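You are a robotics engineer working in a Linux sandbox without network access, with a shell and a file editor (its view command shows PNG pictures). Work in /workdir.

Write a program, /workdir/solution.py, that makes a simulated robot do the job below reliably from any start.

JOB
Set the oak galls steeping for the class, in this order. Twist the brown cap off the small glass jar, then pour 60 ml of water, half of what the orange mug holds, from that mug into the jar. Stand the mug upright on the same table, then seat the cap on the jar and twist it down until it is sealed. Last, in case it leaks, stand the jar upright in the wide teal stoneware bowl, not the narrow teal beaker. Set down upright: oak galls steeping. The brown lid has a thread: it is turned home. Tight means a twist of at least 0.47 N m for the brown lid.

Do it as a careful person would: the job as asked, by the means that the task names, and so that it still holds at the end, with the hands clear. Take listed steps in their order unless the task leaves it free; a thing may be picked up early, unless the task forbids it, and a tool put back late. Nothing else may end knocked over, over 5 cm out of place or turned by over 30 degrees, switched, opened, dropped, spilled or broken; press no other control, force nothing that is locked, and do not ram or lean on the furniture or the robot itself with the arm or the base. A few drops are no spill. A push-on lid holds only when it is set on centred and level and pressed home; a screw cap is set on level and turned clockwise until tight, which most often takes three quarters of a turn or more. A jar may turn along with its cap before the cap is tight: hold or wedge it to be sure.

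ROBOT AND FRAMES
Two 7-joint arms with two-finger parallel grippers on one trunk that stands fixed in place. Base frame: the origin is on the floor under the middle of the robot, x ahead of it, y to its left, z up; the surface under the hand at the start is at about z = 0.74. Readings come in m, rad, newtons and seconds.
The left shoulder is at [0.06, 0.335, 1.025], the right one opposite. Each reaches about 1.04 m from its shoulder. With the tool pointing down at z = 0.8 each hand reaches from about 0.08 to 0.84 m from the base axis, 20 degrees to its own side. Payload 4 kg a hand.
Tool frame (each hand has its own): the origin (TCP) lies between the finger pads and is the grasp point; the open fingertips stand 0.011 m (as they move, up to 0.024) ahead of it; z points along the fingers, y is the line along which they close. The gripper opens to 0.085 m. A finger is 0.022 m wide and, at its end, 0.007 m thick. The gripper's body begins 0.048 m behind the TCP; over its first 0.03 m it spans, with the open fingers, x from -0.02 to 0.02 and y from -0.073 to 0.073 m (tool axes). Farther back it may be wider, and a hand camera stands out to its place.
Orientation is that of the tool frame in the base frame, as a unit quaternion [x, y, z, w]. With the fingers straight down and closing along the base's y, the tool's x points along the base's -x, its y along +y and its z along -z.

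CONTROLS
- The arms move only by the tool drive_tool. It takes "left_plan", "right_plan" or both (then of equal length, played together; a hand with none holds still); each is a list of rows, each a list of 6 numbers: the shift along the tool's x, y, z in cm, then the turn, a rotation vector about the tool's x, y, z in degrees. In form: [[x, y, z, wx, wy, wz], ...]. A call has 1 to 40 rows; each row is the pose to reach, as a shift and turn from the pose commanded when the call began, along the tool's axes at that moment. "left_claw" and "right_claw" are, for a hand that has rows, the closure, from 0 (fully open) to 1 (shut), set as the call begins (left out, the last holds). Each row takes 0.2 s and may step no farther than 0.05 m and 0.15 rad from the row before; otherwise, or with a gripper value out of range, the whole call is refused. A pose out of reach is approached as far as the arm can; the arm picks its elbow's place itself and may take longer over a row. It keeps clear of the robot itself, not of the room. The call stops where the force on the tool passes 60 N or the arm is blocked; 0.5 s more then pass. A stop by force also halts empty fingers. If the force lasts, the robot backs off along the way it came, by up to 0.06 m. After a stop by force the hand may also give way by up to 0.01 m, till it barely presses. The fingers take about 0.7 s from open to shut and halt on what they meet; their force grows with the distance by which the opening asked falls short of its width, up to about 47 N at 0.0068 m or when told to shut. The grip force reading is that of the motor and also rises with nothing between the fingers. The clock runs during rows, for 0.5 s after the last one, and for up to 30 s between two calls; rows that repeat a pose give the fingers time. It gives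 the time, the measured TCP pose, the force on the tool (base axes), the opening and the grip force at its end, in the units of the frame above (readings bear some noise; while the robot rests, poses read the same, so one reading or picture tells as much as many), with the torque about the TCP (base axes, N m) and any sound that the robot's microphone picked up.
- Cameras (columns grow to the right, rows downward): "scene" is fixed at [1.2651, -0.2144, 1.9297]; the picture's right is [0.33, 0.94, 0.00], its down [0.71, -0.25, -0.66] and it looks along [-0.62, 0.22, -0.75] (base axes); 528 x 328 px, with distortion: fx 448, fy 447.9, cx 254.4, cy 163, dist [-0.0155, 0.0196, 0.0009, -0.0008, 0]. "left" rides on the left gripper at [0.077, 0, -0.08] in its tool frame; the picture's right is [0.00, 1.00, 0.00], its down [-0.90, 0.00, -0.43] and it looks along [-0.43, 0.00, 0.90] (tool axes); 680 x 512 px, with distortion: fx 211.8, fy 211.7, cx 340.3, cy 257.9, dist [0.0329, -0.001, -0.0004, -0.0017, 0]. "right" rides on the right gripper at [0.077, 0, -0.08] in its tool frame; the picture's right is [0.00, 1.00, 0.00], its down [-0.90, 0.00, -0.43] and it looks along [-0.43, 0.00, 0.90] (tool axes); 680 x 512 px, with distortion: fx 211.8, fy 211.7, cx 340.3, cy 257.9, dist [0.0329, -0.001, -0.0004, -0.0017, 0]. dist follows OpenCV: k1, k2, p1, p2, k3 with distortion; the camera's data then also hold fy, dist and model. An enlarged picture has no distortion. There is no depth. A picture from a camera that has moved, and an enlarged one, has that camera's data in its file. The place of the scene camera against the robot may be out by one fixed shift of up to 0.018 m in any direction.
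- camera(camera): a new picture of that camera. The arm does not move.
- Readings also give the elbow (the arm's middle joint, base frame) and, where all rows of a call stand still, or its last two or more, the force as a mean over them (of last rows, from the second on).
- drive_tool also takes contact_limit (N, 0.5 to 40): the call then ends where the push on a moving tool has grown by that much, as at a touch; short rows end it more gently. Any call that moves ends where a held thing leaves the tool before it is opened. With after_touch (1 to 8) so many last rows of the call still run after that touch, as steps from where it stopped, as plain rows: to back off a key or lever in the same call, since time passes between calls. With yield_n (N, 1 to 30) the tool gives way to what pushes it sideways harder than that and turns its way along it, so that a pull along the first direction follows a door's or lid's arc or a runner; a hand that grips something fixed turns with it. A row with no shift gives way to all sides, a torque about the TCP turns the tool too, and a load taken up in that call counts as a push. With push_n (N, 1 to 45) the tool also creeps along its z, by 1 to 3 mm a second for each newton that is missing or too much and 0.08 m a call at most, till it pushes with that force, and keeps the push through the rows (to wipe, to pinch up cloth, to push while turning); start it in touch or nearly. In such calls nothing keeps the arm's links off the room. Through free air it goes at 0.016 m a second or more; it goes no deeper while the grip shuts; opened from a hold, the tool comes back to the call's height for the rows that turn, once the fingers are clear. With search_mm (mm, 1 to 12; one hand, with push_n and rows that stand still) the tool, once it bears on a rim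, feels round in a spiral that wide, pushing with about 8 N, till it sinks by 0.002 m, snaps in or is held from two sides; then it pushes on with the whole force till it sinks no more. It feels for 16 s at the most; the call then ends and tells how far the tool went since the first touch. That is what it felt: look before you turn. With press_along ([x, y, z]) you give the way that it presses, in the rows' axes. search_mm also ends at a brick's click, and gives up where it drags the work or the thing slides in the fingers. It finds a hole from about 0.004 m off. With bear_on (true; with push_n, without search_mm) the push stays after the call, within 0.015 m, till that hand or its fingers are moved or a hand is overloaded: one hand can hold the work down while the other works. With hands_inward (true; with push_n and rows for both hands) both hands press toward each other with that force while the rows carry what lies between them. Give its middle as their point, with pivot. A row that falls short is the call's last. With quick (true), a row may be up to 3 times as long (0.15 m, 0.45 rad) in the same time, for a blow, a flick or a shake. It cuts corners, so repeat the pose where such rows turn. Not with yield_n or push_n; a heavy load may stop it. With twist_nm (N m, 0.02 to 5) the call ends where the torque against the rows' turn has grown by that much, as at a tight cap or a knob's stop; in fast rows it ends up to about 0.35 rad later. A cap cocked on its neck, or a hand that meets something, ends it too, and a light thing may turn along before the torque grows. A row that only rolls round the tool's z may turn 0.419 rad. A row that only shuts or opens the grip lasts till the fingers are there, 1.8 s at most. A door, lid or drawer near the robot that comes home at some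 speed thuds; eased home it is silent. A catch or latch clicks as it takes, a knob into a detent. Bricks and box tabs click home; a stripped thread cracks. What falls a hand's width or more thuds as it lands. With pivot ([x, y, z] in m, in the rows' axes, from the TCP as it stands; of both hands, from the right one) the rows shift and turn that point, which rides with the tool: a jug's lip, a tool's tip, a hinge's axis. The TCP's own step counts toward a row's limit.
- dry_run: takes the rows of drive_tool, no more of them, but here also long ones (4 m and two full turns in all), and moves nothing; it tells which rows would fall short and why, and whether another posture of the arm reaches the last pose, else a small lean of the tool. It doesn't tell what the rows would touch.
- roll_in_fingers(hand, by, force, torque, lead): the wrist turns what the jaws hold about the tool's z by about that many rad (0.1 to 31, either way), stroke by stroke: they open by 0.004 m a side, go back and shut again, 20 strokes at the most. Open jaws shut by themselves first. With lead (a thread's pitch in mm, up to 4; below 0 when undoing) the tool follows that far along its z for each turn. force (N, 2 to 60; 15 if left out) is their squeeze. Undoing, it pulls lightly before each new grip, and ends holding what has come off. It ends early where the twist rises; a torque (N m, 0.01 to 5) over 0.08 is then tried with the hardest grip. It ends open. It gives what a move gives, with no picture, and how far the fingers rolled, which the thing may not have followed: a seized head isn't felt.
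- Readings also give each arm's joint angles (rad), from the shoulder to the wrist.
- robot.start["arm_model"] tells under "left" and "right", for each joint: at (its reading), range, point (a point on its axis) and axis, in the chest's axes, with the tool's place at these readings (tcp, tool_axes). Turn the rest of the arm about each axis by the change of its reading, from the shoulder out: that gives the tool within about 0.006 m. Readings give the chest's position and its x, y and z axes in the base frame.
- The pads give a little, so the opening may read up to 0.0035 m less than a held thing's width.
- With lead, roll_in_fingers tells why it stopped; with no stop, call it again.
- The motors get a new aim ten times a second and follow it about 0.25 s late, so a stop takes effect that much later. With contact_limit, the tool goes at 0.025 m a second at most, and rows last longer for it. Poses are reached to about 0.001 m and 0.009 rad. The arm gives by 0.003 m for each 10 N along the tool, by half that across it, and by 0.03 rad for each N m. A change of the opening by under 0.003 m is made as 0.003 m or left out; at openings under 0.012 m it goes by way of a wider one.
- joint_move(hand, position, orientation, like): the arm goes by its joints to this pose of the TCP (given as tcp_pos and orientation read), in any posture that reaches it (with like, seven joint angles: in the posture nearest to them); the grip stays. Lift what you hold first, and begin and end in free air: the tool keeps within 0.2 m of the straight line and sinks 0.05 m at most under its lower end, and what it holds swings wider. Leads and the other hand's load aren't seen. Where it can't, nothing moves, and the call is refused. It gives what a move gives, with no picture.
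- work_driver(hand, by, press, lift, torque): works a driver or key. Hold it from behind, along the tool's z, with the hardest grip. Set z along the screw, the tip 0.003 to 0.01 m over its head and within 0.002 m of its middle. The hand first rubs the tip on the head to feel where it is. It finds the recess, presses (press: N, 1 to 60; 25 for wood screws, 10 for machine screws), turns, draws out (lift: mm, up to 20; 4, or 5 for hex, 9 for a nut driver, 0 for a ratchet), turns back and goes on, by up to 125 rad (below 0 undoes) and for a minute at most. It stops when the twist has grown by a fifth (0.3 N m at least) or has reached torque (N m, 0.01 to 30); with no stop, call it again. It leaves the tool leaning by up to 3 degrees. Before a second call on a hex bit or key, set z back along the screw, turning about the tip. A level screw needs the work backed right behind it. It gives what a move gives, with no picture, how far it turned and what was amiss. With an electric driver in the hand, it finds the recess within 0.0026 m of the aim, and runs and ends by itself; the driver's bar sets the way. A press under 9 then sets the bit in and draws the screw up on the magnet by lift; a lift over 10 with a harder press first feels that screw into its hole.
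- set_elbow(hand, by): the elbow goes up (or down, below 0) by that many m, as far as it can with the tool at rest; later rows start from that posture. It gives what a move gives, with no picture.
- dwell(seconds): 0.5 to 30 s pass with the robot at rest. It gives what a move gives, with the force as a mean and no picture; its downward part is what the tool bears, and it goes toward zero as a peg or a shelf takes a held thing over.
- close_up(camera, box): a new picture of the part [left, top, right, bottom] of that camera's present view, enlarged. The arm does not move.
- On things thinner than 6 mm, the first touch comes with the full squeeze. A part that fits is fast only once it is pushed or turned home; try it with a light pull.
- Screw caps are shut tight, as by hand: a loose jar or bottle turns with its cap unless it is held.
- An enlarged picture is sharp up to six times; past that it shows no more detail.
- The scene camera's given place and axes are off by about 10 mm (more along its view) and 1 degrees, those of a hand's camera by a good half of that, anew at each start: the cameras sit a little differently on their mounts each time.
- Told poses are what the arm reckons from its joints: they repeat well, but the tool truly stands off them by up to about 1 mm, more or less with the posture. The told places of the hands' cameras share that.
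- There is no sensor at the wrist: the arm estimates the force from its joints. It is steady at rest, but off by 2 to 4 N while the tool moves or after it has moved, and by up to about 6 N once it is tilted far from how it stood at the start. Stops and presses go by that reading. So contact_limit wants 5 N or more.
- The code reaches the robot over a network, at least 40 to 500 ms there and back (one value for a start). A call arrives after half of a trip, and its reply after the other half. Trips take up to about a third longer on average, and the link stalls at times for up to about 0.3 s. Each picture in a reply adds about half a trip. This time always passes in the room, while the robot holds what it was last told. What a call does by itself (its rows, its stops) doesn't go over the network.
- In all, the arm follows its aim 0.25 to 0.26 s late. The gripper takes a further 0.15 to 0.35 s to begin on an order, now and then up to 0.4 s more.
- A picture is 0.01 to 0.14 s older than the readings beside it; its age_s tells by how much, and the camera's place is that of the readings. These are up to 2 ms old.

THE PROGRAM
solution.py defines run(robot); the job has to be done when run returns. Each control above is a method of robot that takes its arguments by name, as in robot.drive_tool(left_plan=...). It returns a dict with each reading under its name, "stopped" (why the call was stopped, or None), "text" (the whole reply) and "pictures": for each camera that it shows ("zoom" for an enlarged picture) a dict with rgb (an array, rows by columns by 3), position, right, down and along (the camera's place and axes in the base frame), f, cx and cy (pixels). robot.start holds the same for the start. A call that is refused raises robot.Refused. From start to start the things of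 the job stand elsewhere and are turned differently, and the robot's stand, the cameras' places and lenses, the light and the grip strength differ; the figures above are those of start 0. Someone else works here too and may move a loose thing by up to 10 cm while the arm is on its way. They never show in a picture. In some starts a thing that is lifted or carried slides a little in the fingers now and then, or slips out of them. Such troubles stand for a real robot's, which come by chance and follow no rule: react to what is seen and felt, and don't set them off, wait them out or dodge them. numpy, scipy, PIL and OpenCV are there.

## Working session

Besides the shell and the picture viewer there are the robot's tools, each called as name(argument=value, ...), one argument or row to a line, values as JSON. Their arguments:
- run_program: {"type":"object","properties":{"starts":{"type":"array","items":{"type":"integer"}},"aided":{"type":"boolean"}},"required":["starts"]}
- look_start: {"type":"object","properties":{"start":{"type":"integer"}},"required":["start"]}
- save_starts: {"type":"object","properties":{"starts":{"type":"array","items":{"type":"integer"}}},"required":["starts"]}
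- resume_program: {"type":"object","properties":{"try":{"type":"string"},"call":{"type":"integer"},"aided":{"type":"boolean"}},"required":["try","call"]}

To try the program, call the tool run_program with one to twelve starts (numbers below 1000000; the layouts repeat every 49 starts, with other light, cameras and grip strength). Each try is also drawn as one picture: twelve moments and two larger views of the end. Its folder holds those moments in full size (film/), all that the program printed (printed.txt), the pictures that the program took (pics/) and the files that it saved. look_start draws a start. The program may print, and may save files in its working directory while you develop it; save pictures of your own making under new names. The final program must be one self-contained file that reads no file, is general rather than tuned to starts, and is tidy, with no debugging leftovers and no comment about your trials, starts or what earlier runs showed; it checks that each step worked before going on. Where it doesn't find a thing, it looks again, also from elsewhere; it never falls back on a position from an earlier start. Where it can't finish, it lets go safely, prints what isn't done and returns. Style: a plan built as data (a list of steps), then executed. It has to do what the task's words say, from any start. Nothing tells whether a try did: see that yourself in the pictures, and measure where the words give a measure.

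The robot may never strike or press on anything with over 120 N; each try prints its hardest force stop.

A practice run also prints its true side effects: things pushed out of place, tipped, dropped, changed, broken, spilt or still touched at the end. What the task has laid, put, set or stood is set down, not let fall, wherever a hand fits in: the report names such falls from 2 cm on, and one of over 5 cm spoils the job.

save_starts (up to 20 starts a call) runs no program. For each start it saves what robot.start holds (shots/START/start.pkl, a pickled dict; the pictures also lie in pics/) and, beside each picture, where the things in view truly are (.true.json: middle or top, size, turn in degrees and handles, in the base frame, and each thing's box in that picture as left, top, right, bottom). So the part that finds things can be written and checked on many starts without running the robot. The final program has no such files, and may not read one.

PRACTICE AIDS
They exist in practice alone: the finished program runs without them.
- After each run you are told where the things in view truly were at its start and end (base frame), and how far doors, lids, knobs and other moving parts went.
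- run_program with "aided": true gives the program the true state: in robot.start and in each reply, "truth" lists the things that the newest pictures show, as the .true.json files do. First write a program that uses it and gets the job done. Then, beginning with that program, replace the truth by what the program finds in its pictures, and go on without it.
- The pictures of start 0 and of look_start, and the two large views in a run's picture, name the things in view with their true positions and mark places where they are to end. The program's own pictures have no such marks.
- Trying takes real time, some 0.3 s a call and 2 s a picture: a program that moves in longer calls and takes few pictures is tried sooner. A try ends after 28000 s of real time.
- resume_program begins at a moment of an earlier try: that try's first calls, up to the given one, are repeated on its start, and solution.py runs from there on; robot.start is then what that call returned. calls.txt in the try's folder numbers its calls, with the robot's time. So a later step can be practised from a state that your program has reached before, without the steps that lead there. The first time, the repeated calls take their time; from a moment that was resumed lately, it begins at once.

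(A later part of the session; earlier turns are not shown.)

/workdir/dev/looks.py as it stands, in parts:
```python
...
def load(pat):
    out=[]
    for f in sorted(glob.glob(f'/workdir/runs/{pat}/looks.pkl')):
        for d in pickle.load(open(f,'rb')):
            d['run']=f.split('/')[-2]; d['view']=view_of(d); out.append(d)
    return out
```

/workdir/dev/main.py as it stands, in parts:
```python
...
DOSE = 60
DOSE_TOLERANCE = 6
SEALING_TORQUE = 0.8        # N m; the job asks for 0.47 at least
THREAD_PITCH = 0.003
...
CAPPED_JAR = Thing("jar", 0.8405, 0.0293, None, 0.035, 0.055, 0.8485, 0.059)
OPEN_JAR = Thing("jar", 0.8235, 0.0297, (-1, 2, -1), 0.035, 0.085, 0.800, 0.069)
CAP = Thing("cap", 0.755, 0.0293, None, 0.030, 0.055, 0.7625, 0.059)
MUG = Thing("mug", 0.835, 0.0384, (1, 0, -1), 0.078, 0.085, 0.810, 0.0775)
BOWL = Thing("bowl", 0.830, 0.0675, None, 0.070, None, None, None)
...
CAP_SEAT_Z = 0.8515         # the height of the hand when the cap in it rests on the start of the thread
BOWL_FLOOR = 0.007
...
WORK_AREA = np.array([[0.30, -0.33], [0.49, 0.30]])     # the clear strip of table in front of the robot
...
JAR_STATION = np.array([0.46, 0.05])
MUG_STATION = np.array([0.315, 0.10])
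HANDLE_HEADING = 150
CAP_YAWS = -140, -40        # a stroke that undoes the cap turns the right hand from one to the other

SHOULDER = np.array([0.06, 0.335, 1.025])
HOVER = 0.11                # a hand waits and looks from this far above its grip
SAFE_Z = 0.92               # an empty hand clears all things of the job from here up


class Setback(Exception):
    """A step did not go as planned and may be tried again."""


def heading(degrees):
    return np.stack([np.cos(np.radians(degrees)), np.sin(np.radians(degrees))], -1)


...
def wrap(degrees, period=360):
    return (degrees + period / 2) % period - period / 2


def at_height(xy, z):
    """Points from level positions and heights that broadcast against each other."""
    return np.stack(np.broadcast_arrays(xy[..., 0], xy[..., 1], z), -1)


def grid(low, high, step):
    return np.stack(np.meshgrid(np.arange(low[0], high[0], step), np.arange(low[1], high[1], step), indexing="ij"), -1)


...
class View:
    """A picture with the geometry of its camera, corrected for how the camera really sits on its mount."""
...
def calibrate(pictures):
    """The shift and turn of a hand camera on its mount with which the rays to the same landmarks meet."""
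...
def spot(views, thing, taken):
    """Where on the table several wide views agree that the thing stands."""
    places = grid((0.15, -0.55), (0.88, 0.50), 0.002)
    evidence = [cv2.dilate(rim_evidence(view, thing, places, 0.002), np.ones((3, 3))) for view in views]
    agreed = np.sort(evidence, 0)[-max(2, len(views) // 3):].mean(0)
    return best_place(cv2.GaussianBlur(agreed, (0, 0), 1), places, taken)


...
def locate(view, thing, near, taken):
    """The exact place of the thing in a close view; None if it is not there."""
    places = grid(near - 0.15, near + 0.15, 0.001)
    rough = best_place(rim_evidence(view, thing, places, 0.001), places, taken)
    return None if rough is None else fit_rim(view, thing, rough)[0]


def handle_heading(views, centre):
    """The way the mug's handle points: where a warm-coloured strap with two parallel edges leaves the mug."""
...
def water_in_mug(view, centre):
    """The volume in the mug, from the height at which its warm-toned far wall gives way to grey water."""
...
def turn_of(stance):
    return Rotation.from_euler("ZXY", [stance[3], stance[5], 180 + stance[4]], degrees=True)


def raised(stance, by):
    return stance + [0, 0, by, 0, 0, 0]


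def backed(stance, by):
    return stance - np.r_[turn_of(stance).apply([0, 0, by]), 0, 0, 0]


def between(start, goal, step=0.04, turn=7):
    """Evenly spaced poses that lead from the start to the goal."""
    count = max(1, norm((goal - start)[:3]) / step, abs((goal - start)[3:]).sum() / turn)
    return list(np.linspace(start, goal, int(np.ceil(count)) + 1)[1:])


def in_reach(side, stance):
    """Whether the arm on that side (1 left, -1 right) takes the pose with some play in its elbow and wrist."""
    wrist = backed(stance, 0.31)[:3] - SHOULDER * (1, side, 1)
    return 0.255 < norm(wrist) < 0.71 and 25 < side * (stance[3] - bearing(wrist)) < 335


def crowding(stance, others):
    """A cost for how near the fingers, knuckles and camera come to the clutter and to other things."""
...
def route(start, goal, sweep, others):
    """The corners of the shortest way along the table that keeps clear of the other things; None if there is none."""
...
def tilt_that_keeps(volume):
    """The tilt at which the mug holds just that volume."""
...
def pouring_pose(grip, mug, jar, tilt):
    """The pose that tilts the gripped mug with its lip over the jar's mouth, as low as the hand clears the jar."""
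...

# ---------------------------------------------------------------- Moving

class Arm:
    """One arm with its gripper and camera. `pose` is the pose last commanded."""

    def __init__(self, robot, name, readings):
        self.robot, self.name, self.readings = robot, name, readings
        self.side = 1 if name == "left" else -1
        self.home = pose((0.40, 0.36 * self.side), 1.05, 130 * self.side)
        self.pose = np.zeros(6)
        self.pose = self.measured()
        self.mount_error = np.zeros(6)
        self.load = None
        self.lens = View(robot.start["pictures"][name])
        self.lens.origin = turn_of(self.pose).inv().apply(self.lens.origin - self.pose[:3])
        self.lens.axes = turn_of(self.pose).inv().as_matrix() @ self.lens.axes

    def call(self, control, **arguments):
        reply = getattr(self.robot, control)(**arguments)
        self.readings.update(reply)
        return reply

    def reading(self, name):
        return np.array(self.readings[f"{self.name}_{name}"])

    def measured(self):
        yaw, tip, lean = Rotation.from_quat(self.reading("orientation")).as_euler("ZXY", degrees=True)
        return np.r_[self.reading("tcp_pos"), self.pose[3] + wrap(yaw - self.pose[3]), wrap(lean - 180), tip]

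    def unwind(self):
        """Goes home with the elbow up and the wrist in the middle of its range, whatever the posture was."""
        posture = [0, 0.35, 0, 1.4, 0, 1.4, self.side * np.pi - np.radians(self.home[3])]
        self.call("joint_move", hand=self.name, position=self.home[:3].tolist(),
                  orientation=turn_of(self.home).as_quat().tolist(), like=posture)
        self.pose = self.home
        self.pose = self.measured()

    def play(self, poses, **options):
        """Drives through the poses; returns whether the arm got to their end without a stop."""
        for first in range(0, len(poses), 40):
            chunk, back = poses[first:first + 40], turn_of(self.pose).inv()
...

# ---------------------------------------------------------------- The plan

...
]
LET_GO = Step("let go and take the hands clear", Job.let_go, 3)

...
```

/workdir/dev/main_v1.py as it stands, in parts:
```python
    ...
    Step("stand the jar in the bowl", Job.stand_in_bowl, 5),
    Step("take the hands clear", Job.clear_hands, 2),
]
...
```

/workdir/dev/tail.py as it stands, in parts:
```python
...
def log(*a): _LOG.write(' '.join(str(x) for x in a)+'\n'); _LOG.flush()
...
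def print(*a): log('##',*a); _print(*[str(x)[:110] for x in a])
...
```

```bash
cd /workdir/dev; python - <<'EOF'
s=open('main.py').read()
a=s.index('# ---------------------------------------------------------------- Moving')
s=s[:a]+'''# ---------------------------------------------------------------- Moving

class Arm:
    """One arm with its gripper and camera."""

    def __init__(self, robot, name, readings):
        self.robot, self.name, self.readings = robot, name, readings
        self.side = 1 if name == "left" else -1
        self.home = pose((0.40, 0.36 * self.side), 1.05, 130 * self.side)
        self.rough_yaw = 0
        self.mount_error = np.zeros(6)
        self.load = None
        self.lens = View(robot.start["pictures"][name])
        self.lens.origin = turn_of(self.pose).inv().apply(self.lens.origin - self.pose[:3])
        self.lens.axes = turn_of(self.pose).inv().as_matrix() @ self.lens.axes

    def call(self, control, **arguments):
        reply = getattr(self.robot, control)(**arguments)
        self.readings.update(reply)
        return reply

    def reading(self, name):
        return np.array(self.readings[f"{self.name}_{name}"])

    @property
    def pose(self):
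        yaw, tip, lean = Rotation.from_quat(self.reading("orientation")).as_euler("ZXY", degrees=True)
        return np.r_[self.reading("tcp_pos"), self.rough_yaw + wrap(yaw - self.rough_yaw), wrap(lean - 180), tip]

    def unwind(self):
        """Goes home with the elbow up and the wrist in the middle of its range, whatever the posture was."""
        posture = [0, 0.35, 0, 1.4, 0, 1.4, self.side * np.pi - np.radians(self.home[3])]
        self.call("joint_move", hand=self.name, position=self.home[:3].tolist(),
                  orientation=turn_of(self.home).as_quat().tolist(), like=posture)
        self.rough_yaw = self.home[3]

    def play(self, poses, **options):
        """Drives through the poses; returns whether the arm got to their end without a stop."""
        for first in range(0, len(poses), 40):
            chunk, here, back = poses[first:first + 40], self.pose[:3], turn_of(self.pose).inv()
            rows = [[*100 * back.apply(p[:3] - here), *(back * turn_of(p)).as_rotvec(degrees=True)] for p in chunk]
            reply = self.call("drive_tool", **{f"{self.name}_plan": np.array(rows).tolist()}, **options)
            self.rough_yaw = chunk[len(chunk) // 2 if reply["stopped"] else -1][3]
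            if reply["stopped"] or apart(self.pose, chunk[-1], 0.012, 4):
                return False
        return True

    def follow(self, poses, **options):
        if not self.play(poses, **options):
            raise Setback(f"the {self.name} arm stopped short ({self.readings['stopped'] or 'out of reach'})")

    def move(self, goal, step=0.04):
        self.follow(between(self.pose, goal, step))

    def feel(self, goal, step=0.005):
        """Moves slowly until the hand meets something; returns how far short of the goal that stopped it."""
        return 0 if self.play(between(self.pose, goal, step), contact_limit=8) else norm((self.pose - goal)[:3])

    def approach(self, goal):
        """Moves to the goal through what should be free air, and withdraws if it is not."""
        start = self.pose
        if self.feel(goal) > 0.002:
            self.move(start, step=0.015)
            raise Setback(f"something is in the way of the {self.name} hand")

    def travel(self, goal):
        """Goes to a pose above the table by way of the free air over the work area."""
        stops = [self.pose, goal]
        if norm((goal - self.pose)[:2]) > 0.03 or abs(goal[3] - self.pose[3]) > 15:
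            high = [raised(stop, max(0, SAFE_Z - stop[2])) for stop in stops]
            stops[1:1] = [high[0], *(np.r_[min(stop[0], 0.47), stop[1:]] for stop in high), high[1]]
        self.follow([p for a, b in zip(stops, stops[1:]) if apart(a, b, 0.002, 1)
                     for p in between(a, b, step=0.02 if self.load else 0.04)])

    def open_to(self, opening):
        claw = float(np.clip((0.0855 - opening) / 0.087, 0, 1))
        self.play([self.pose] * 2, **{f"{self.name}_claw": claw})

    def grip(self, thing):
        """Closes on the thing with full force, but only so far that the fingers would not shut without it."""
        self.open_to(thing.width - 0.012)
        self.load = thing
        self.check_load()

    def holds(self, thing):
        return self.load is thing and abs(self.reading("grip_width") - thing.width) < 0.003

    def check_load(self):
        if not self.holds(self.load):
            raise Setback(f"the {self.name} hand has no proper hold on the {self.load.name}")

    def release(self):
        self.open_to(0.0855)
        self.load = None

    def twist(self, to_yaw, turn, **options):
        """Turns the hand about the vertical and follows the cap's thread; returns whether it got there."""
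        change = to_yaw - self.pose[3]
        goal = self.pose + [0, 0, THREAD_PITCH * change / 360, change, 0, 0]
        return self.play(between(self.pose, goal, turn=turn), **options)

    def regrip_cap(self, yaw):
        self.open_to(CAP.width + 0.013)
        self.move(pose(self.pose[:2], self.pose[2], yaw))
        self.grip(CAP)

    def scan(self, offset):
        """Wide pictures of this arm's side of the table from several places and angles."""
        pictures, lean_kept = [], self.pose[4] if self.load else 0
        for x, y, z, yaw, lean in VIEWPOINTS:
            self.travel(pose((x - offset, (y + offset) * self.side), z + offset, yaw * self.side,
                             lean_kept if self.load else lean))
            pictures.append(self.call("camera", camera=self.name)["pictures"][self.name])
        self.travel(pose(self.home[:2], *self.home[2:4], lean_kept))
        return pictures

    def close_up(self, thing, place):
        """An enlarged view of the thing's rim and its surroundings."""
        outline = at_height(place + (thing.rim_radius + 0.055) * heading(np.arange(0, 360, 30)), thing.rim_z)
        pixels = self.lens.pixels(turn_of(self.pose).inv().apply(outline - self.pose[:3]))
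        box = np.clip([pixels.min(0), pixels.max(0)], 0, self.lens.rgb.shape[1::-1]).astype(int)
        picture = self.call("close_up", camera=self.name, box=box.ravel().tolist())["pictures"]["zoom"]
        return View(picture, self.mount_error)


# ---------------------------------------------------------------- The steps

class Job:
    """The steps of the job, and what is known about the table so far."""

    def __init__(self, robot):
        readings = dict(robot.start)
        self.left, self.right = Arm(robot, "left", readings), Arm(robot, "right", readings)
        self.offsets = itertools.cycle([0, 0, 0.03, 0.05])
        self.place = {}
        self.jar = CAPPED_JAR
        self.handle = None
        self.water = None
        self.water_at_first = None
        self.dosed = False

    # Looking

    def others(self, thing):
        return [(self.place[other.name], other.reach) for other in (MUG, BOWL, CAP, self.jar)
                if other.name != thing.name and other.name in self.place]

    def find(self, thing, views):
        place = spot(views, thing, [place for place, _ in self.others(thing)])
        if place is None:
            raise Setback(f"the {thing.name} is not to be seen")
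        self.place[thing.name] = place
        if thing is MUG:
            self.handle = handle_heading(views, place)

    def glance(self, arm, thing):
        """Measures the thing from where the hand is; returns its place (None if it is not there) and the view."""
        view = arm.close_up(thing, self.place[thing.name])
        return locate(view, thing, self.place[thing.name], [place for place, _ in self.others(thing)]), view

    def confirm(self, arm, thing):
        """Checks that the thing has stayed in its place, and returns that place as seen now."""
        found, _ = self.glance(arm, thing)
        if found is None or norm(found - self.place[thing.name]) > 0.006:
            raise Setback(f"the {thing.name} is no longer where it was")
        return found

    def inspect(self, arm, thing, viewpoint):
        """Measures the thing from viewpoint(), which follows its place, until two looks agree."""
        self.make_way_for(arm)
        for _ in range(4):
            arm.travel(viewpoint())
            found, view = self.glance(arm, thing)
            if found is None:
                self.find(thing, [View(picture, arm.mount_error) for picture in arm.scan(next(self.offsets))])
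                continue
            agreed = norm(found - self.place[thing.name]) < 0.008
            self.place[thing.name] = found
            if thing is MUG:
                expected, self.handle = self.handle, handle_heading([view], found)
                agreed &= abs(wrap(self.handle - expected)) < 10
                self.water = water_in_mug(view, found)
            if agreed:
                return
        raise Setback(f"the looks at the {thing.name} do not agree")

    def survey(self):
        self.place, views = {}, []
        for arm in (self.left, self.right):
            arm.unwind()
        for arm in (self.left, self.right):
            pictures = arm.scan(next(self.offsets))
            arm.mount_error = calibrate(pictures)
            views += [View(picture, arm.mount_error) for picture in pictures]
        for thing in (MUG, BOWL, self.jar):
            self.find(thing, views)

    # Carrying

    def make_way_for(self, arm):
        other = self.left if arm is self.right else self.right
        other.travel(other.home)

    def stances(self, arm, thing, goal):
        """The best poses to take the thing from above and to set it down at the goal; the mug turns to its heading."""
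        start, others = self.place[thing.name], self.others(thing)
        if thing is MUG:
            turn = wrap(HANDLE_HEADING - self.handle)
            turns = [turn, turn - np.copysign(360, turn)]
        else:
            turns = range(-90, 91, 30)
        options = []
        for yaw, lean, turn in itertools.product(arm.side * np.arange(-30, 400, 10), (0, -20, 20), turns):
            pick, put = pose(start, thing.grip_z, yaw, lean), pose(goal, thing.grip_z, yaw + turn, lean)
            askew = abs(wrap(yaw - self.handle, 180)) if thing is MUG else 0
            if askew <= 40 and all(in_reach(arm.side, raised(p, by)) for p in (pick, put) for by in (0, HOVER)):
                effort = abs(turn) / 500 + abs(lean) / 50 + askew / 200 + abs(yaw - arm.pose[3]) / 500
                options.append((crowding(pick, others) + crowding(put, others) + effort, pick, put))
        if not options:
            raise Setback(f"the {arm.name} arm cannot reach the {thing.name} or its goal")
        return min(options, key=lambda option: option[0])[1:]

    @contextmanager
    def carrying(self, arm, thing, goal):
        """Takes the thing from above and lets it go afterwards; after a setback it is first set down safely."""
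        self.inspect(arm, thing, lambda: raised(self.stances(arm, thing, goal)[0], HOVER))
        pick, put = self.stances(arm, thing, goal)
        arm.travel(raised(pick, HOVER))
        arm.approach(pick)
        try:
            arm.grip(thing)
            yield pick, put
        except Setback:
            if arm.holds(thing) and arm.pose[2] > pick[2] + 0.02:
                arm.travel(raised(pick, HOVER))
            if arm.holds(thing):
                arm.feel(raised(arm.pose, pick[2] - arm.pose[2]))
            raise
        finally:
            self.place[thing.name] = arm.pose[:2]
            arm.release()
            arm.move(raised(arm.pose, thing.grip_z + HOVER - arm.pose[2]), step=0.02)

    def shift(self, arm, thing, goal):
        """Moves the thing to the goal: just clear of the table where there is a way, else over the other things."""
        with self.carrying(arm, thing, goal) as (pick, put):
            way = route(pick[:2], goal, thing.sweep, self.others(thing))
            if way is None:
                arm.move(raised(pick, HOVER), step=0.015)
                arm.check_load()
                arm.travel(raised(put, HOVER))
            else:
                yaws = np.interp([0, 0, 0.5, 1], [0, 1], [pick[3], put[3]])
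                stops = [pose(xy, pick[2] + 0.005, yaw, pick[4]) for xy, yaw in zip(way, yaws)]
                for start, end in zip([pick, *stops], stops):
                    if apart(start, end, 0.002, 1):
                        arm.move(end, step=0.015)
                        arm.check_load()
            arm.check_load()
            if arm.feel(put) > 0.008:
                raise Setback(f"the {thing.name} met something on its way down")

    def stations(self):
        """Where jar and mug stand for the work: side by side in reach of both hands, and clear of the bowl."""
        for aside in np.arange(0, 0.15, 0.02):
            stations = np.array([JAR_STATION, MUG_STATION]) + (0, aside)
            if norm(stations - self.place["bowl"], axis=1).min() > 0.16:
                break
        return stations

    def misplaced(self):
        """Those of mug and jar that, as far as is known, are not at their stations."""
        jar_station, mug_station = self.stations()
        turned = abs(wrap(self.handle - HANDLE_HEADING)) > 15 and not self.dosed
        mug_off = norm(self.place["mug"] - mug_station) > 0.02 or turned
        return [MUG] * bool(mug_off) + [self.jar] * bool(norm(self.place["jar"] - jar_station) > 0.015)

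    def check_arranged(self):
        for thing in self.misplaced():
            raise Setback(f"the {thing.name} is not at its station")

    def arrange(self):
        """Brings mug and jar to their stations; the jar gives way first if it blocks the mug."""
        jar_station, mug_station = self.stations()
        mug, bowl = self.place["mug"], self.place["bowl"]
        jar_arm = self.right if self.jar is CAPPED_JAR else self.left

        def lets_mug_by(jar):
            return norm(jar - mug_station) > 0.125 and route(mug, mug_station, MUG.sweep,
                                                             [(jar, self.jar.reach), (bowl, BOWL.reach)])

        if MUG in self.misplaced():
            if not lets_mug_by(self.place["jar"]):
                spots = sorted([jar_station, *grid(*WORK_AREA, 0.02).reshape(-1, 2)], key=lambda s: norm(s - jar_station))
                free = [s for s in spots if norm(s - np.array([mug, mug_station, bowl]), axis=1).min() > 0.14]
                self.shift(jar_arm, self.jar, next(filter(lets_mug_by, free), free[0]))
            self.shift(self.left, MUG, mug_station)
            self.inspect_mug()
        if self.misplaced() == [self.jar]:
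            self.shift(jar_arm, self.jar, jar_station)
        self.check_arranged()

    # Working at the stations

    def over_jar(self):
        return pose(self.place["jar"], CAPPED_JAR.grip_z + HOVER, CAP_YAW)

    def over_cap(self):
        return pose(self.place["cap"], CAP.grip_z + HOVER, CAP_YAW)

    def inspect_mug(self):
        self.inspect(self.left, MUG, lambda: pose(self.place["mug"], MUG.grip_z + HOVER, HANDLE_HEADING - 90))

    @contextmanager
    def beside(self, grip, gap):
        """Keeps the left hand ready, a gap behind a grip from the side, and withdraws it afterwards."""
        arm, ready = self.left, backed(grip, gap)
        upright = pose(ready[:2], 0.96, ready[3])
        arm.travel(upright)
        arm.move(raised(ready, 0.12))
        try:
            arm.approach(ready)
            yield
        finally:
            if arm.load:
                arm.release()
            if arm.pose[2] < ready[2] + 0.01:
                arm.move(ready, step=0.01)
            arm.move(raised(ready, 0.12), step=0.03)
            arm.move(upright)

    @contextmanager
    def jar_held(self):
        """Holds the jar's body with the left hand. The right hand starts above it and ends empty and clear."""
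        self.inspect(self.right, self.jar, self.over_jar)
        self.check_arranged()
        self.make_way_for(self.left)
        grip = backed(pose(self.place["jar"], 0.779, 270, -60), 0.008)
        with self.beside(grip, 0.05):
            try:
                self.right.travel(self.over_jar())
                self.confirm(self.right, self.jar)
                self.left.approach(grip)
                self.left.grip(OPEN_JAR)
                self.place["jar"] = self.confirm(self.right, self.jar)
                yield
            finally:
                if self.jar is OPEN_JAR and self.right.load:
                    self.lay_cap_down()
                self.right.release()
                self.right.travel(self.right.home)

    def cap_place(self):
        """The spot of the table in front of the right hand that is farthest from the other things."""
        spots = grid((0.32, -0.26), (0.49, -0.09), 0.02).reshape(-1, 2)
        return max(spots, key=lambda spot: min(norm(spot - place) - reach for place, reach in self.others(CAP)))

    def lay_cap_down(self):
        self.place["cap"] = self.cap_place()
        self.right.travel(self.over_cap())
        if self.right.holds(CAP):
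            self.right.feel(pose(self.place["cap"], CAP.grip_z - 0.001, CAP_YAW))

    def unscrew(self):
        """With the jar held and the right hand around the cap: twists the cap off and lifts it."""
        arm = self.right
        for _ in range(5):
            arm.regrip_cap(CAP_YAW - STROKE)
            if not arm.twist(CAP_YAW, turn=7):
                raise Setback("the cap does not turn")
        seat = arm.pose
        if arm.feel(raised(seat, 0.03)) > 0.002:
            arm.move(seat, step=0.005)
            raise Setback("the cap has not come free")
        arm.check_load()
        self.jar = OPEN_JAR

    def uncap(self):
        if self.jar is CAPPED_JAR:
            self.arrange()
            with self.jar_held():
                self.right.approach(raised(self.over_jar(), -HOVER))
                self.unscrew()
        self.inspect(self.right, CAP, self.over_cap)

    def pour_once(self, keep):
        """Takes the mug with one finger through its handle, pours all but `keep` and stands it where it stood."""
        mug, jar, arm = self.place["mug"], self.place["jar"], self.left
        grip = backed(pose(mug, 0.793, self.handle - 90, 75), 0.003)
        brink = tilt_that_keeps(self.water) - 5

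        def tilts(start, end, step):
            count = int(np.ceil(abs(end - start) / step)) + 1
            return [pouring_pose(grip, mug, jar, tilt) for tilt in np.linspace(start, end, count)[1:]]

        def rim_in_hand():
            carried = (arm.pose - grip)[:3]
            lifted, expected = MUG._replace(rim_z=MUG.rim_z + carried[2]), mug + carried[:2]
            found = locate(arm.close_up(lifted, expected), lifted, expected, [])
            if found is None:
                raise Setback("the mug is not to be seen in the hand")
            return found - expected

        self.right.travel(pose(jar + (-0.04, -0.22), 0.98, -15))
        with self.beside(grip, 0.065):
            self.confirm(arm, MUG)
            self.confirm(self.right, OPEN_JAR)
            arm.approach(grip)
            arm.grip(MUG)
            last_drop, rim = tilt_that_keeps(keep) + arm.pose[5], rim_in_hand()
            try:
                arm.move(raised(grip, 0.12), step=0.015)
                arm.check_load()
                arm.move(pouring_pose(grip, mug, jar, 0), step=0.015)
                if norm(rim_in_hand() - rim) > 0.004:
                    raise Setback("the mug has slid in the fingers")
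                arm.follow(tilts(0, brink, 3))
                arm.check_load()
                self.confirm(self.right, OPEN_JAR)
                flow = tilts(brink, last_drop, 4)
                arm.follow(flow + flow[-1:] * 20 + tilts(last_drop, brink - 12, 6))
            finally:
                if arm.pose[5] > 3:
                    arm.play(tilts(arm.pose[5], 0, 3))
                if norm((arm.pose - grip)[:2]) > 0.005:
                    arm.play(between(arm.pose, raised(grip, 0.12), step=0.015))
                arm.feel(raised(grip, -0.001))

    def pour(self):
        for _ in range(3):
            self.inspect(self.right, self.jar, self.over_jar)
            self.inspect_mug()
            if self.misplaced():
                self.arrange()
                continue
            self.water_at_first = self.water_at_first or self.water
            if self.water_at_first - self.water < DOSE - DOSE_TOLERANCE:
                self.pour_once(max(5, self.water_at_first - DOSE))
                self.inspect_mug()
            poured = self.water_at_first - self.water
            if poured >= DOSE - DOSE_TOLERANCE:
                self.dosed = True
                print(f"Poured {poured:.0f} ml of {self.water_at_first:.0f} ml, by the level in the mug.")
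                return
        raise Setback("the jar has not had its dose yet")

    def seat_cap(self):
        """Takes the cap from the table and lowers it onto the neck, where it must rest on the start of the thread."""
        arm = self.right
        arm.travel(self.over_cap())
        arm.approach(pose(self.confirm(arm, CAP), CAP.grip_z, CAP_YAW))
        arm.grip(CAP)
        seat = pose(self.place["jar"] + arm.pose[:2] - self.place.pop("cap"), CAP_SEAT_Z, CAP_YAW)
        arm.travel(raised(seat, 0.04))
        arm.check_load()
        arm.move(raised(seat, 0.02), step=0.01)
        arm.feel(raised(seat, -0.008), step=0.002)
        if abs(arm.pose[2] - seat[2]) > 0.004 or not arm.holds(CAP):
            raise Setback("the cap does not settle on the neck")
        arm.move(raised(arm.pose, -0.001))
        self.jar = CAPPED_JAR

    def screw_down(self):
        """Turns the cap clockwise, stroke by stroke, until it resists; returns how far it turned."""
        arm, turned = self.right, 0
        for _ in range(7):
            free = arm.twist(CAP_YAW - STROKE, turn=2.6, twist_nm=SEALING_TORQUE)
            turned += CAP_YAW - arm.pose[3]
            if not free:
                return turned
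            arm.regrip_cap(CAP_YAW)
        raise Setback("the cap does not get tight")

    def seal(self):
        """Seats the cap and tightens it until a fresh grip no longer turns it."""
        arm = self.right
        self.arrange()
        if self.jar is OPEN_JAR:
            self.inspect(arm, CAP, self.over_cap)
            if crowding(raised(self.over_cap(), -HOVER), self.others(CAP)) > 0 or self.place["cap"][1] > -0.08:
                self.shift(arm, CAP, self.cap_place())
                self.inspect(arm, CAP, self.over_cap)
        with self.jar_held():
            if self.jar is OPEN_JAR:
                self.seat_cap()
                if self.screw_down() < 150:
                    self.unscrew()
                    raise Setback("the cap jammed on its thread")
            else:
                arm.approach(raised(self.over_jar(), -HOVER))
            for _ in range(3):
                arm.regrip_cap(CAP_YAW)
                if self.screw_down() < 20:
                    self.left.check_load()
                    return
            raise Setback("the cap does not stay tight")

    def stand_in_bowl(self):
        arm, floor_z = self.right, CAPPED_JAR.grip_z + BOWL_FLOOR
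        if norm(self.place["jar"] - self.place["bowl"]) > 0.02:
            with self.carrying(arm, CAPPED_JAR, self.place["bowl"]) as (pick, put):
                arm.move(raised(pick, HOVER), step=0.015)
                arm.check_load()
                self.inspect(arm, BOWL, lambda: pose(self.place["bowl"], floor_z + HOVER, *put[3:5]))
                arm.check_load()
                arm.move(pose(self.place["bowl"], floor_z + HOVER, *put[3:5]))
                if arm.feel(pose(self.place["bowl"], floor_z - 0.002, *put[3:5])) > 0.008:
                    raise Setback("the jar met something on its way into the bowl")
                arm.check_load()
        standing = CAPPED_JAR._replace(rim_z=CAPPED_JAR.rim_z + BOWL_FLOOR)
        found = locate(arm.close_up(standing, self.place["bowl"]), standing, self.place["bowl"], [])
        if found is None or norm(found - self.place["bowl"]) > 0.015:
            raise Setback("the jar is not seen standing in the bowl")

    def clear_hands(self):
        for arm in (self.left, self.right):
            arm.travel(arm.home)


'''+s[s.index('# ---------------------------------------------------------------- The plan'):]
def rep(a,b,n=1):
    global s
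    assert s.count(a)==n,(s.count(a),a)
    s=s.replace(a,b)
rep('''CAP_YAWS = -140, -40        # a stroke that undoes the cap turns the right hand from one to the other
''','''CAP_YAW = -40               # the right hand carries the cap at this yaw and tightens it from there
STROKE = 100
''')
rep('''SAFE_Z = 0.92               # an empty hand clears all things of the job from here up
''','''SAFE_Z = 0.92               # an empty hand clears all things of the job from here up
VIEWPOINTS = [              # x, y, z, yaw and lean of the left hand for wide pictures; the right hand mirrors them
    (0.46, 0.27, 1.05, 40, -20),
    (0.38, 0.14, 1.08, 25, 0),
    (0.42, 0.12, 1.00, 110, 20),
    (0.43, 0.10, 1.04, 200, -10),
    (0.42, 0.27, 1.00, 290, 15),
]
''')
rep('''def between(start''','''def apart(one, other, distance, angle):
    return norm((one - other)[:3]) > distance or norm((one - other)[3:]) > angle


def between(start''')
rep('Job.let_go','Job.clear_hands')
rep('"let go and take the hands clear"','"take the hands clear"')
rep('LET_GO','WITHDRAWAL',3)
open('main.py','w').write(s)
EOF
cd ..; cat dev/main.py dev/tail.py > solution.py; python -c "import ast;ast.parse(open('solution.py').read())"; grep -n "measured\|CAP_YAWS\|inspect_jar" dev/main.py
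```

```text
(no output)
```

```bash
cd /workdir/dev; python - <<'EOF'
s=open('main.py').read()
a='''        arm.approach(pose(self.confirm(arm, CAP), CAP.grip_z, CAP_YAW))
        arm.grip(CAP)
        seat = pose(self.place["jar"] + arm.pose[:2] - self.place.pop("cap"), CAP_SEAT_Z, CAP_YAW)
'''
b='''        centre = self.confirm(arm, CAP)
        arm.approach(pose(centre, CAP.grip_z, CAP_YAW))
        del self.place["cap"]
        arm.grip(CAP)
        seat = pose(self.place["jar"] + arm.pose[:2] - centre, CAP_SEAT_Z, CAP_YAW)
'''
assert a in s; s=s.replace(a,b); open('main.py','w').write(s)
EOF
cd ..; cat dev/main.py dev/tail.py > solution.py
cat > dev/sm.sh <<'EOF'
#!/bin/bash
# sm.sh run [pattern]: short view of a log
sed -E 's/ q\[[^]]*\]//; s/the force on the tool changed by as much as was asked.*/TOUCH/; s/the torque grew by the amount asked.*/TORQUE/' /workdir/runs/$1/log.txt | grep -E "${2:-.}" | cut -c1-${3:-190}
EOF
chmod +x dev/sm.sh
```

```text
(no output)
```

run_program(
  starts=[2,6,10,28,1,45],
  aided=true,
)

```text
start 2: the program ran to its end; ended at 444 s after 177 calls; force stops 0; side effects: none; picture: runs/031_start2/film.png
truly, at the start (base frame, m): oak gall jar middle [0.389, -0.165, 0.789], turned 134.0 degrees; mug middle [0.381, 0.256, 0.787], turned -63.0 degrees; stoneware bowl middle [0.468, -0.372, 0.786], turned -127.0 degrees; brown lid middle [0.389, -0.165, 0.834], turned 134.0 degrees; yarn ball middle [0.66, 0.192, 0.78], turned -120.0 degrees
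truly, at the end (base frame, m): oak gall jar middle [0.471, -0.37, 0.793], turned 132.0 degrees; mug middle [0.298, 0.107, 0.787], turned 153.0 degrees; stoneware bowl middle [0.468, -0.372, 0.786], turned -127.0 degrees; brown lid middle [0.471, -0.37, 0.838], turned 7.0 degrees; yarn ball middle [0.325, 0.43, 0.78], turned -100.0 degrees; yarn ball middle [0.591, 0.542, 0.78], turned 160.0 degrees; yarn ball middle [0.391, 0.645, 0.78], turned 135.0 degrees; yarn ball middle [0.688, 0.437, 0.78], turned 180.0 degrees; yarn ball middle [0.66, 0.192, 0.78], turned -120.0 degrees; yarn ball middle [0.515, 0.66, 0.78], turned 145.0 degrees; yarn ball middle [0.727, 0.307, 0.78], turned 160.0 degrees
Poured 63 ml of 121 ml, by the level in the mug.
The oak galls are steeping.

start 6: the program ran to its end; ended at 437 s after 167 calls; force stops 0; side effects: mug tipped; spilled 119 ml or g; poppy frame was pushed out of place; table yarn was pushed out of place; mug was dropped, not set down; something was spilt; picture: runs/031_start6/film.png
truly, at the start (base frame, m): oak gall jar middle [0.372, -0.067, 0.789], turned -70.0 degrees; mug middle [0.353, 0.228, 0.787], turned -167.0 degrees; stoneware bowl middle [0.383, -0.254, 0.786], turned 12.0 degrees; brown lid middle [0.372, -0.067, 0.834], turned -70.0 degrees
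truly, at the end (base frame, m): oak gall jar middle [0.462, 0.051, 0.789], turned -70.0 degrees; mug middle [0.418, 0.222, 0.771], turned 55.0 degrees; stoneware bowl middle [0.383, -0.254, 0.786], turned 12.0 degrees; yarn ball middle [0.61, 0.343, 0.78], turned -120.0 degrees; yarn ball middle [0.275, 0.58, 0.78], turned -100.0 degrees; yarn ball middle [0.677, 0.457, 0.78], turned 160.0 degrees; brown lid middle [0.482, -0.101, 0.747], turned 72.0 degrees; yarn ball middle [0.638, 0.587, 0.78], turned -180.0 degrees
Setback in 'pour 60 ml into the jar and stand the mug upright': the mug is not to be seen in the hand
Setback in 'pour 60 ml into the jar and stand the mug upright': the left arm stopped short (out of reach)
Setback in 'pour 60 ml into the jar and stand the mug upright': the left arm stopped short (out of reach)
Setback in 'pour 60 ml into the jar and stand the mug upright': the left arm stopped short (out of reach)
Setback in 'pour 60 ml into the jar and stand the mug upright': the left arm stopped short (out of reach)
Setback in 'pour 60 ml into the jar and stand the mug upright': the left arm stopped short (out of reach)
Setback in 'pour 60 ml into the jar and stand the mug upright': the left arm stopped short (out of reach)
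Setback in 'pour 60 ml into the jar and stand the mug upright': the left arm stopped short (out of reach)
Not done: pour 60 ml into the jar and stand the mug upright; seat the cap and twist it tight; stand the jar in

start 10: the program ran to its end; ended at 482 s after 202 calls; force stops 0; side effects: spilled 6 ml or g; something was spilt; picture: runs/031_start10/film.png
truly, at the start (base frame, m): oak gall jar middle [0.486, -0.125, 0.789], turned 114.0 degrees; mug middle [0.36, 0.045, 0.787], turned -161.0 degrees; stoneware bowl middle [0.434, -0.27, 0.786], turned 81.0 degrees; brown lid middle [0.486, -0.125, 0.834], turned 114.0 degrees
truly, at the end (base frame, m): oak gall jar middle [0.433, -0.269, 0.793], turned 107.0 degrees; mug middle [0.303, 0.104, 0.787], turned 162.0 degrees; stoneware bowl middle [0.434, -0.27, 0.786], turned 81.0 degrees; brown lid middle [0.433, -0.269, 0.838], turned -24.0 degrees; yarn ball middle [0.275, 0.48, 0.78], turned -100.0 degrees; yarn ball middle [0.61, 0.242, 0.78], turned -120.0 degrees; yarn ball middle [0.638, 0.487, 0.78], turned 180.0 degrees; yarn ball middle [0.541, 0.592, 0.78], turned 160.0 degrees; yarn ball middle [0.677, 0.357, 0.78], turned 160.0 degrees; yarn ball middle [0.341, 0.695, 0.78], turned 135.0 degrees
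Setback in 'pour 60 ml into the jar and stand the mug upright': the mug is not to be seen in the hand
Poured 66 ml of 119 ml, by the level in the mug.
The oak galls are steeping.

start 28: the program ran to its end; ended at 603 s after 230 calls; force stops 0; side effects: none; picture: runs/031_start28/film.png
truly, at the start (base frame, m): oak gall jar middle [0.389, 0.017, 0.789], turned -146.0 degrees; mug middle [0.423, 0.325, 0.787], turned -61.0 degrees; stoneware bowl middle [0.428, -0.202, 0.786], turned -178.0 degrees; brown lid middle [0.389, 0.017, 0.834], turned -146.0 degrees; yarn ball middle [0.61, 0.242, 0.78], turned -120.0 degrees
truly, at the end (base frame, m): oak gall jar middle [0.429, -0.2, 0.793], turned -148.0 degrees; mug middle [0.3, 0.105, 0.787], turned 155.0 degrees; stoneware bowl middle [0.428, -0.202, 0.786], turned -178.0 degrees; brown lid middle [0.429, -0.2, 0.838], turned 78.0 degrees; yarn ball middle [0.275, 0.48, 0.78], turned -100.0 degrees; yarn ball middle [0.61, 0.242, 0.78], turned -120.0 degrees; yarn ball middle [0.638, 0.487, 0.78], turned 180.0 degrees; yarn ball middle [0.541, 0.592, 0.78], turned 160.0 degrees; yarn ball middle [0.677, 0.357, 0.78], turned 160.0 degrees; yarn ball middle [0.341, 0.695, 0.78], turned 135.0 degrees; yarn ball middle [0.465, 0.71, 0.78], turned 145.0 degrees
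Setback in 'pour 60 ml into the jar and stand the mug upright': the mug has slid in the fingers
Setback in 'pour 60 ml into the jar and stand the mug upright': the mug has slid in the fingers
Poured 59 ml of 121 ml, by the level in the mug.
The oak galls are steeping.

start 1: the program ran to its end; ended at 690 s after 267 calls; force stops 0; side effects: spilled 6 ml or g; something was spilt; picture: runs/031_start1/film.png
truly, at the start (base frame, m): oak gall jar middle [0.649, -0.166, 0.789], turned -14.0 degrees; mug middle [0.494, 0.066, 0.787], turned 138.0 degrees; stoneware bowl middle [0.419, -0.152, 0.786], turned 94.0 degrees; brown lid middle [0.649, -0.166, 0.834], turned -14.0 degrees
truly, at the end (base frame, m): oak gall jar middle [0.419, -0.149, 0.793], turned -18.0 degrees; mug middle [0.299, 0.109, 0.787], turned 151.0 degrees; stoneware bowl middle [0.419, -0.152, 0.786], turned 94.0 degrees; brown lid middle [0.419, -0.149, 0.838], turned -143.0 degrees; yarn ball middle [0.275, 0.53, 0.78], turned -100.0 degrees; yarn ball middle [0.61, 0.292, 0.78], turned -120.0 degrees; yarn ball middle [0.677, 0.407, 0.78], turned 160.0 degrees; yarn ball middle [0.638, 0.537, 0.78], turned 180.0 degrees; yarn ball middle [0.541, 0.642, 0.78], turned 160.0 degrees
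Poured 66 ml of 120 ml, by the level in the mug.
Setback in 'seat the cap and twist it tight': the cap does not settle on the neck
Setback in 'seat the cap and twist it tight': the cap does not settle on the neck
The oak galls are steeping.

start 45: the program ran to its end; ended at 557 s after 211 calls; force stops 0; side effects: none; picture: runs/031_start45/film.png
truly, at the start (base frame, m): oak gall jar middle [0.353, 0.137, 0.789], turned -159.0 degrees; mug middle [0.455, 0.264, 0.787], turned 29.0 degrees; far class table top [0.8, 0.275, 0.74], turned 180.0 degrees; stoneware bowl middle [0.344, -0.086, 0.786], turned 76.0 degrees; brown lid middle [0.353, 0.137, 0.834], turned -159.0 degrees; yarn ball middle [0.61, 0.292, 0.78], turned -120.0 degrees; yarn ball middle [0.677, 0.407, 0.78], turned 160.0 degrees; yarn ball middle [0.638, 0.537, 0.78], turned 180.0 degrees; yarn ball middle [0.275, 0.53, 0.78], turned -100.0 degrees; yarn ball middle [0.541, 0.642, 0.78], turned 160.0 degrees; yarn ball middle [0.762, 0.291, 0.78], turned 130.0 degrees; yarn ball middle [0.73, 0.186, 0.78], turned 160.0 degrees; yarn ball middle [0.78, 0.484, 0.78], turned -170.0 degrees
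truly, at the end (base frame, m): oak gall jar middle [0.344, -0.084, 0.793], turned -163.0 degrees; mug middle [0.299, 0.106, 0.787], turned 153.0 degrees; far class table top [0.8, 0.275, 0.74], turned 180.0 degrees; stoneware bowl middle [0.344, -0.086, 0.786], turned 76.0 degrees; yarn ball middle [0.275, 0.53, 0.78], turned -100.0 degrees; yarn ball middle [0.61, 0.292, 0.78], turned -120.0 degrees; brown lid middle [0.344, -0.084, 0.838], turned 74.0 degrees; yarn ball middle [0.677, 0.407, 0.78], turned 160.0 degrees; yarn ball middle [0.638, 0.537, 0.78], turned 180.0 degrees; yarn ball middle [0.541, 0.642, 0.78], turned 160.0 degrees
Poured 65 ml of 122 ml, by the level in the mug.
Setback in 'seat the cap and twist it tight': the cap does not settle on the neck
The oak galls are steeping.
```

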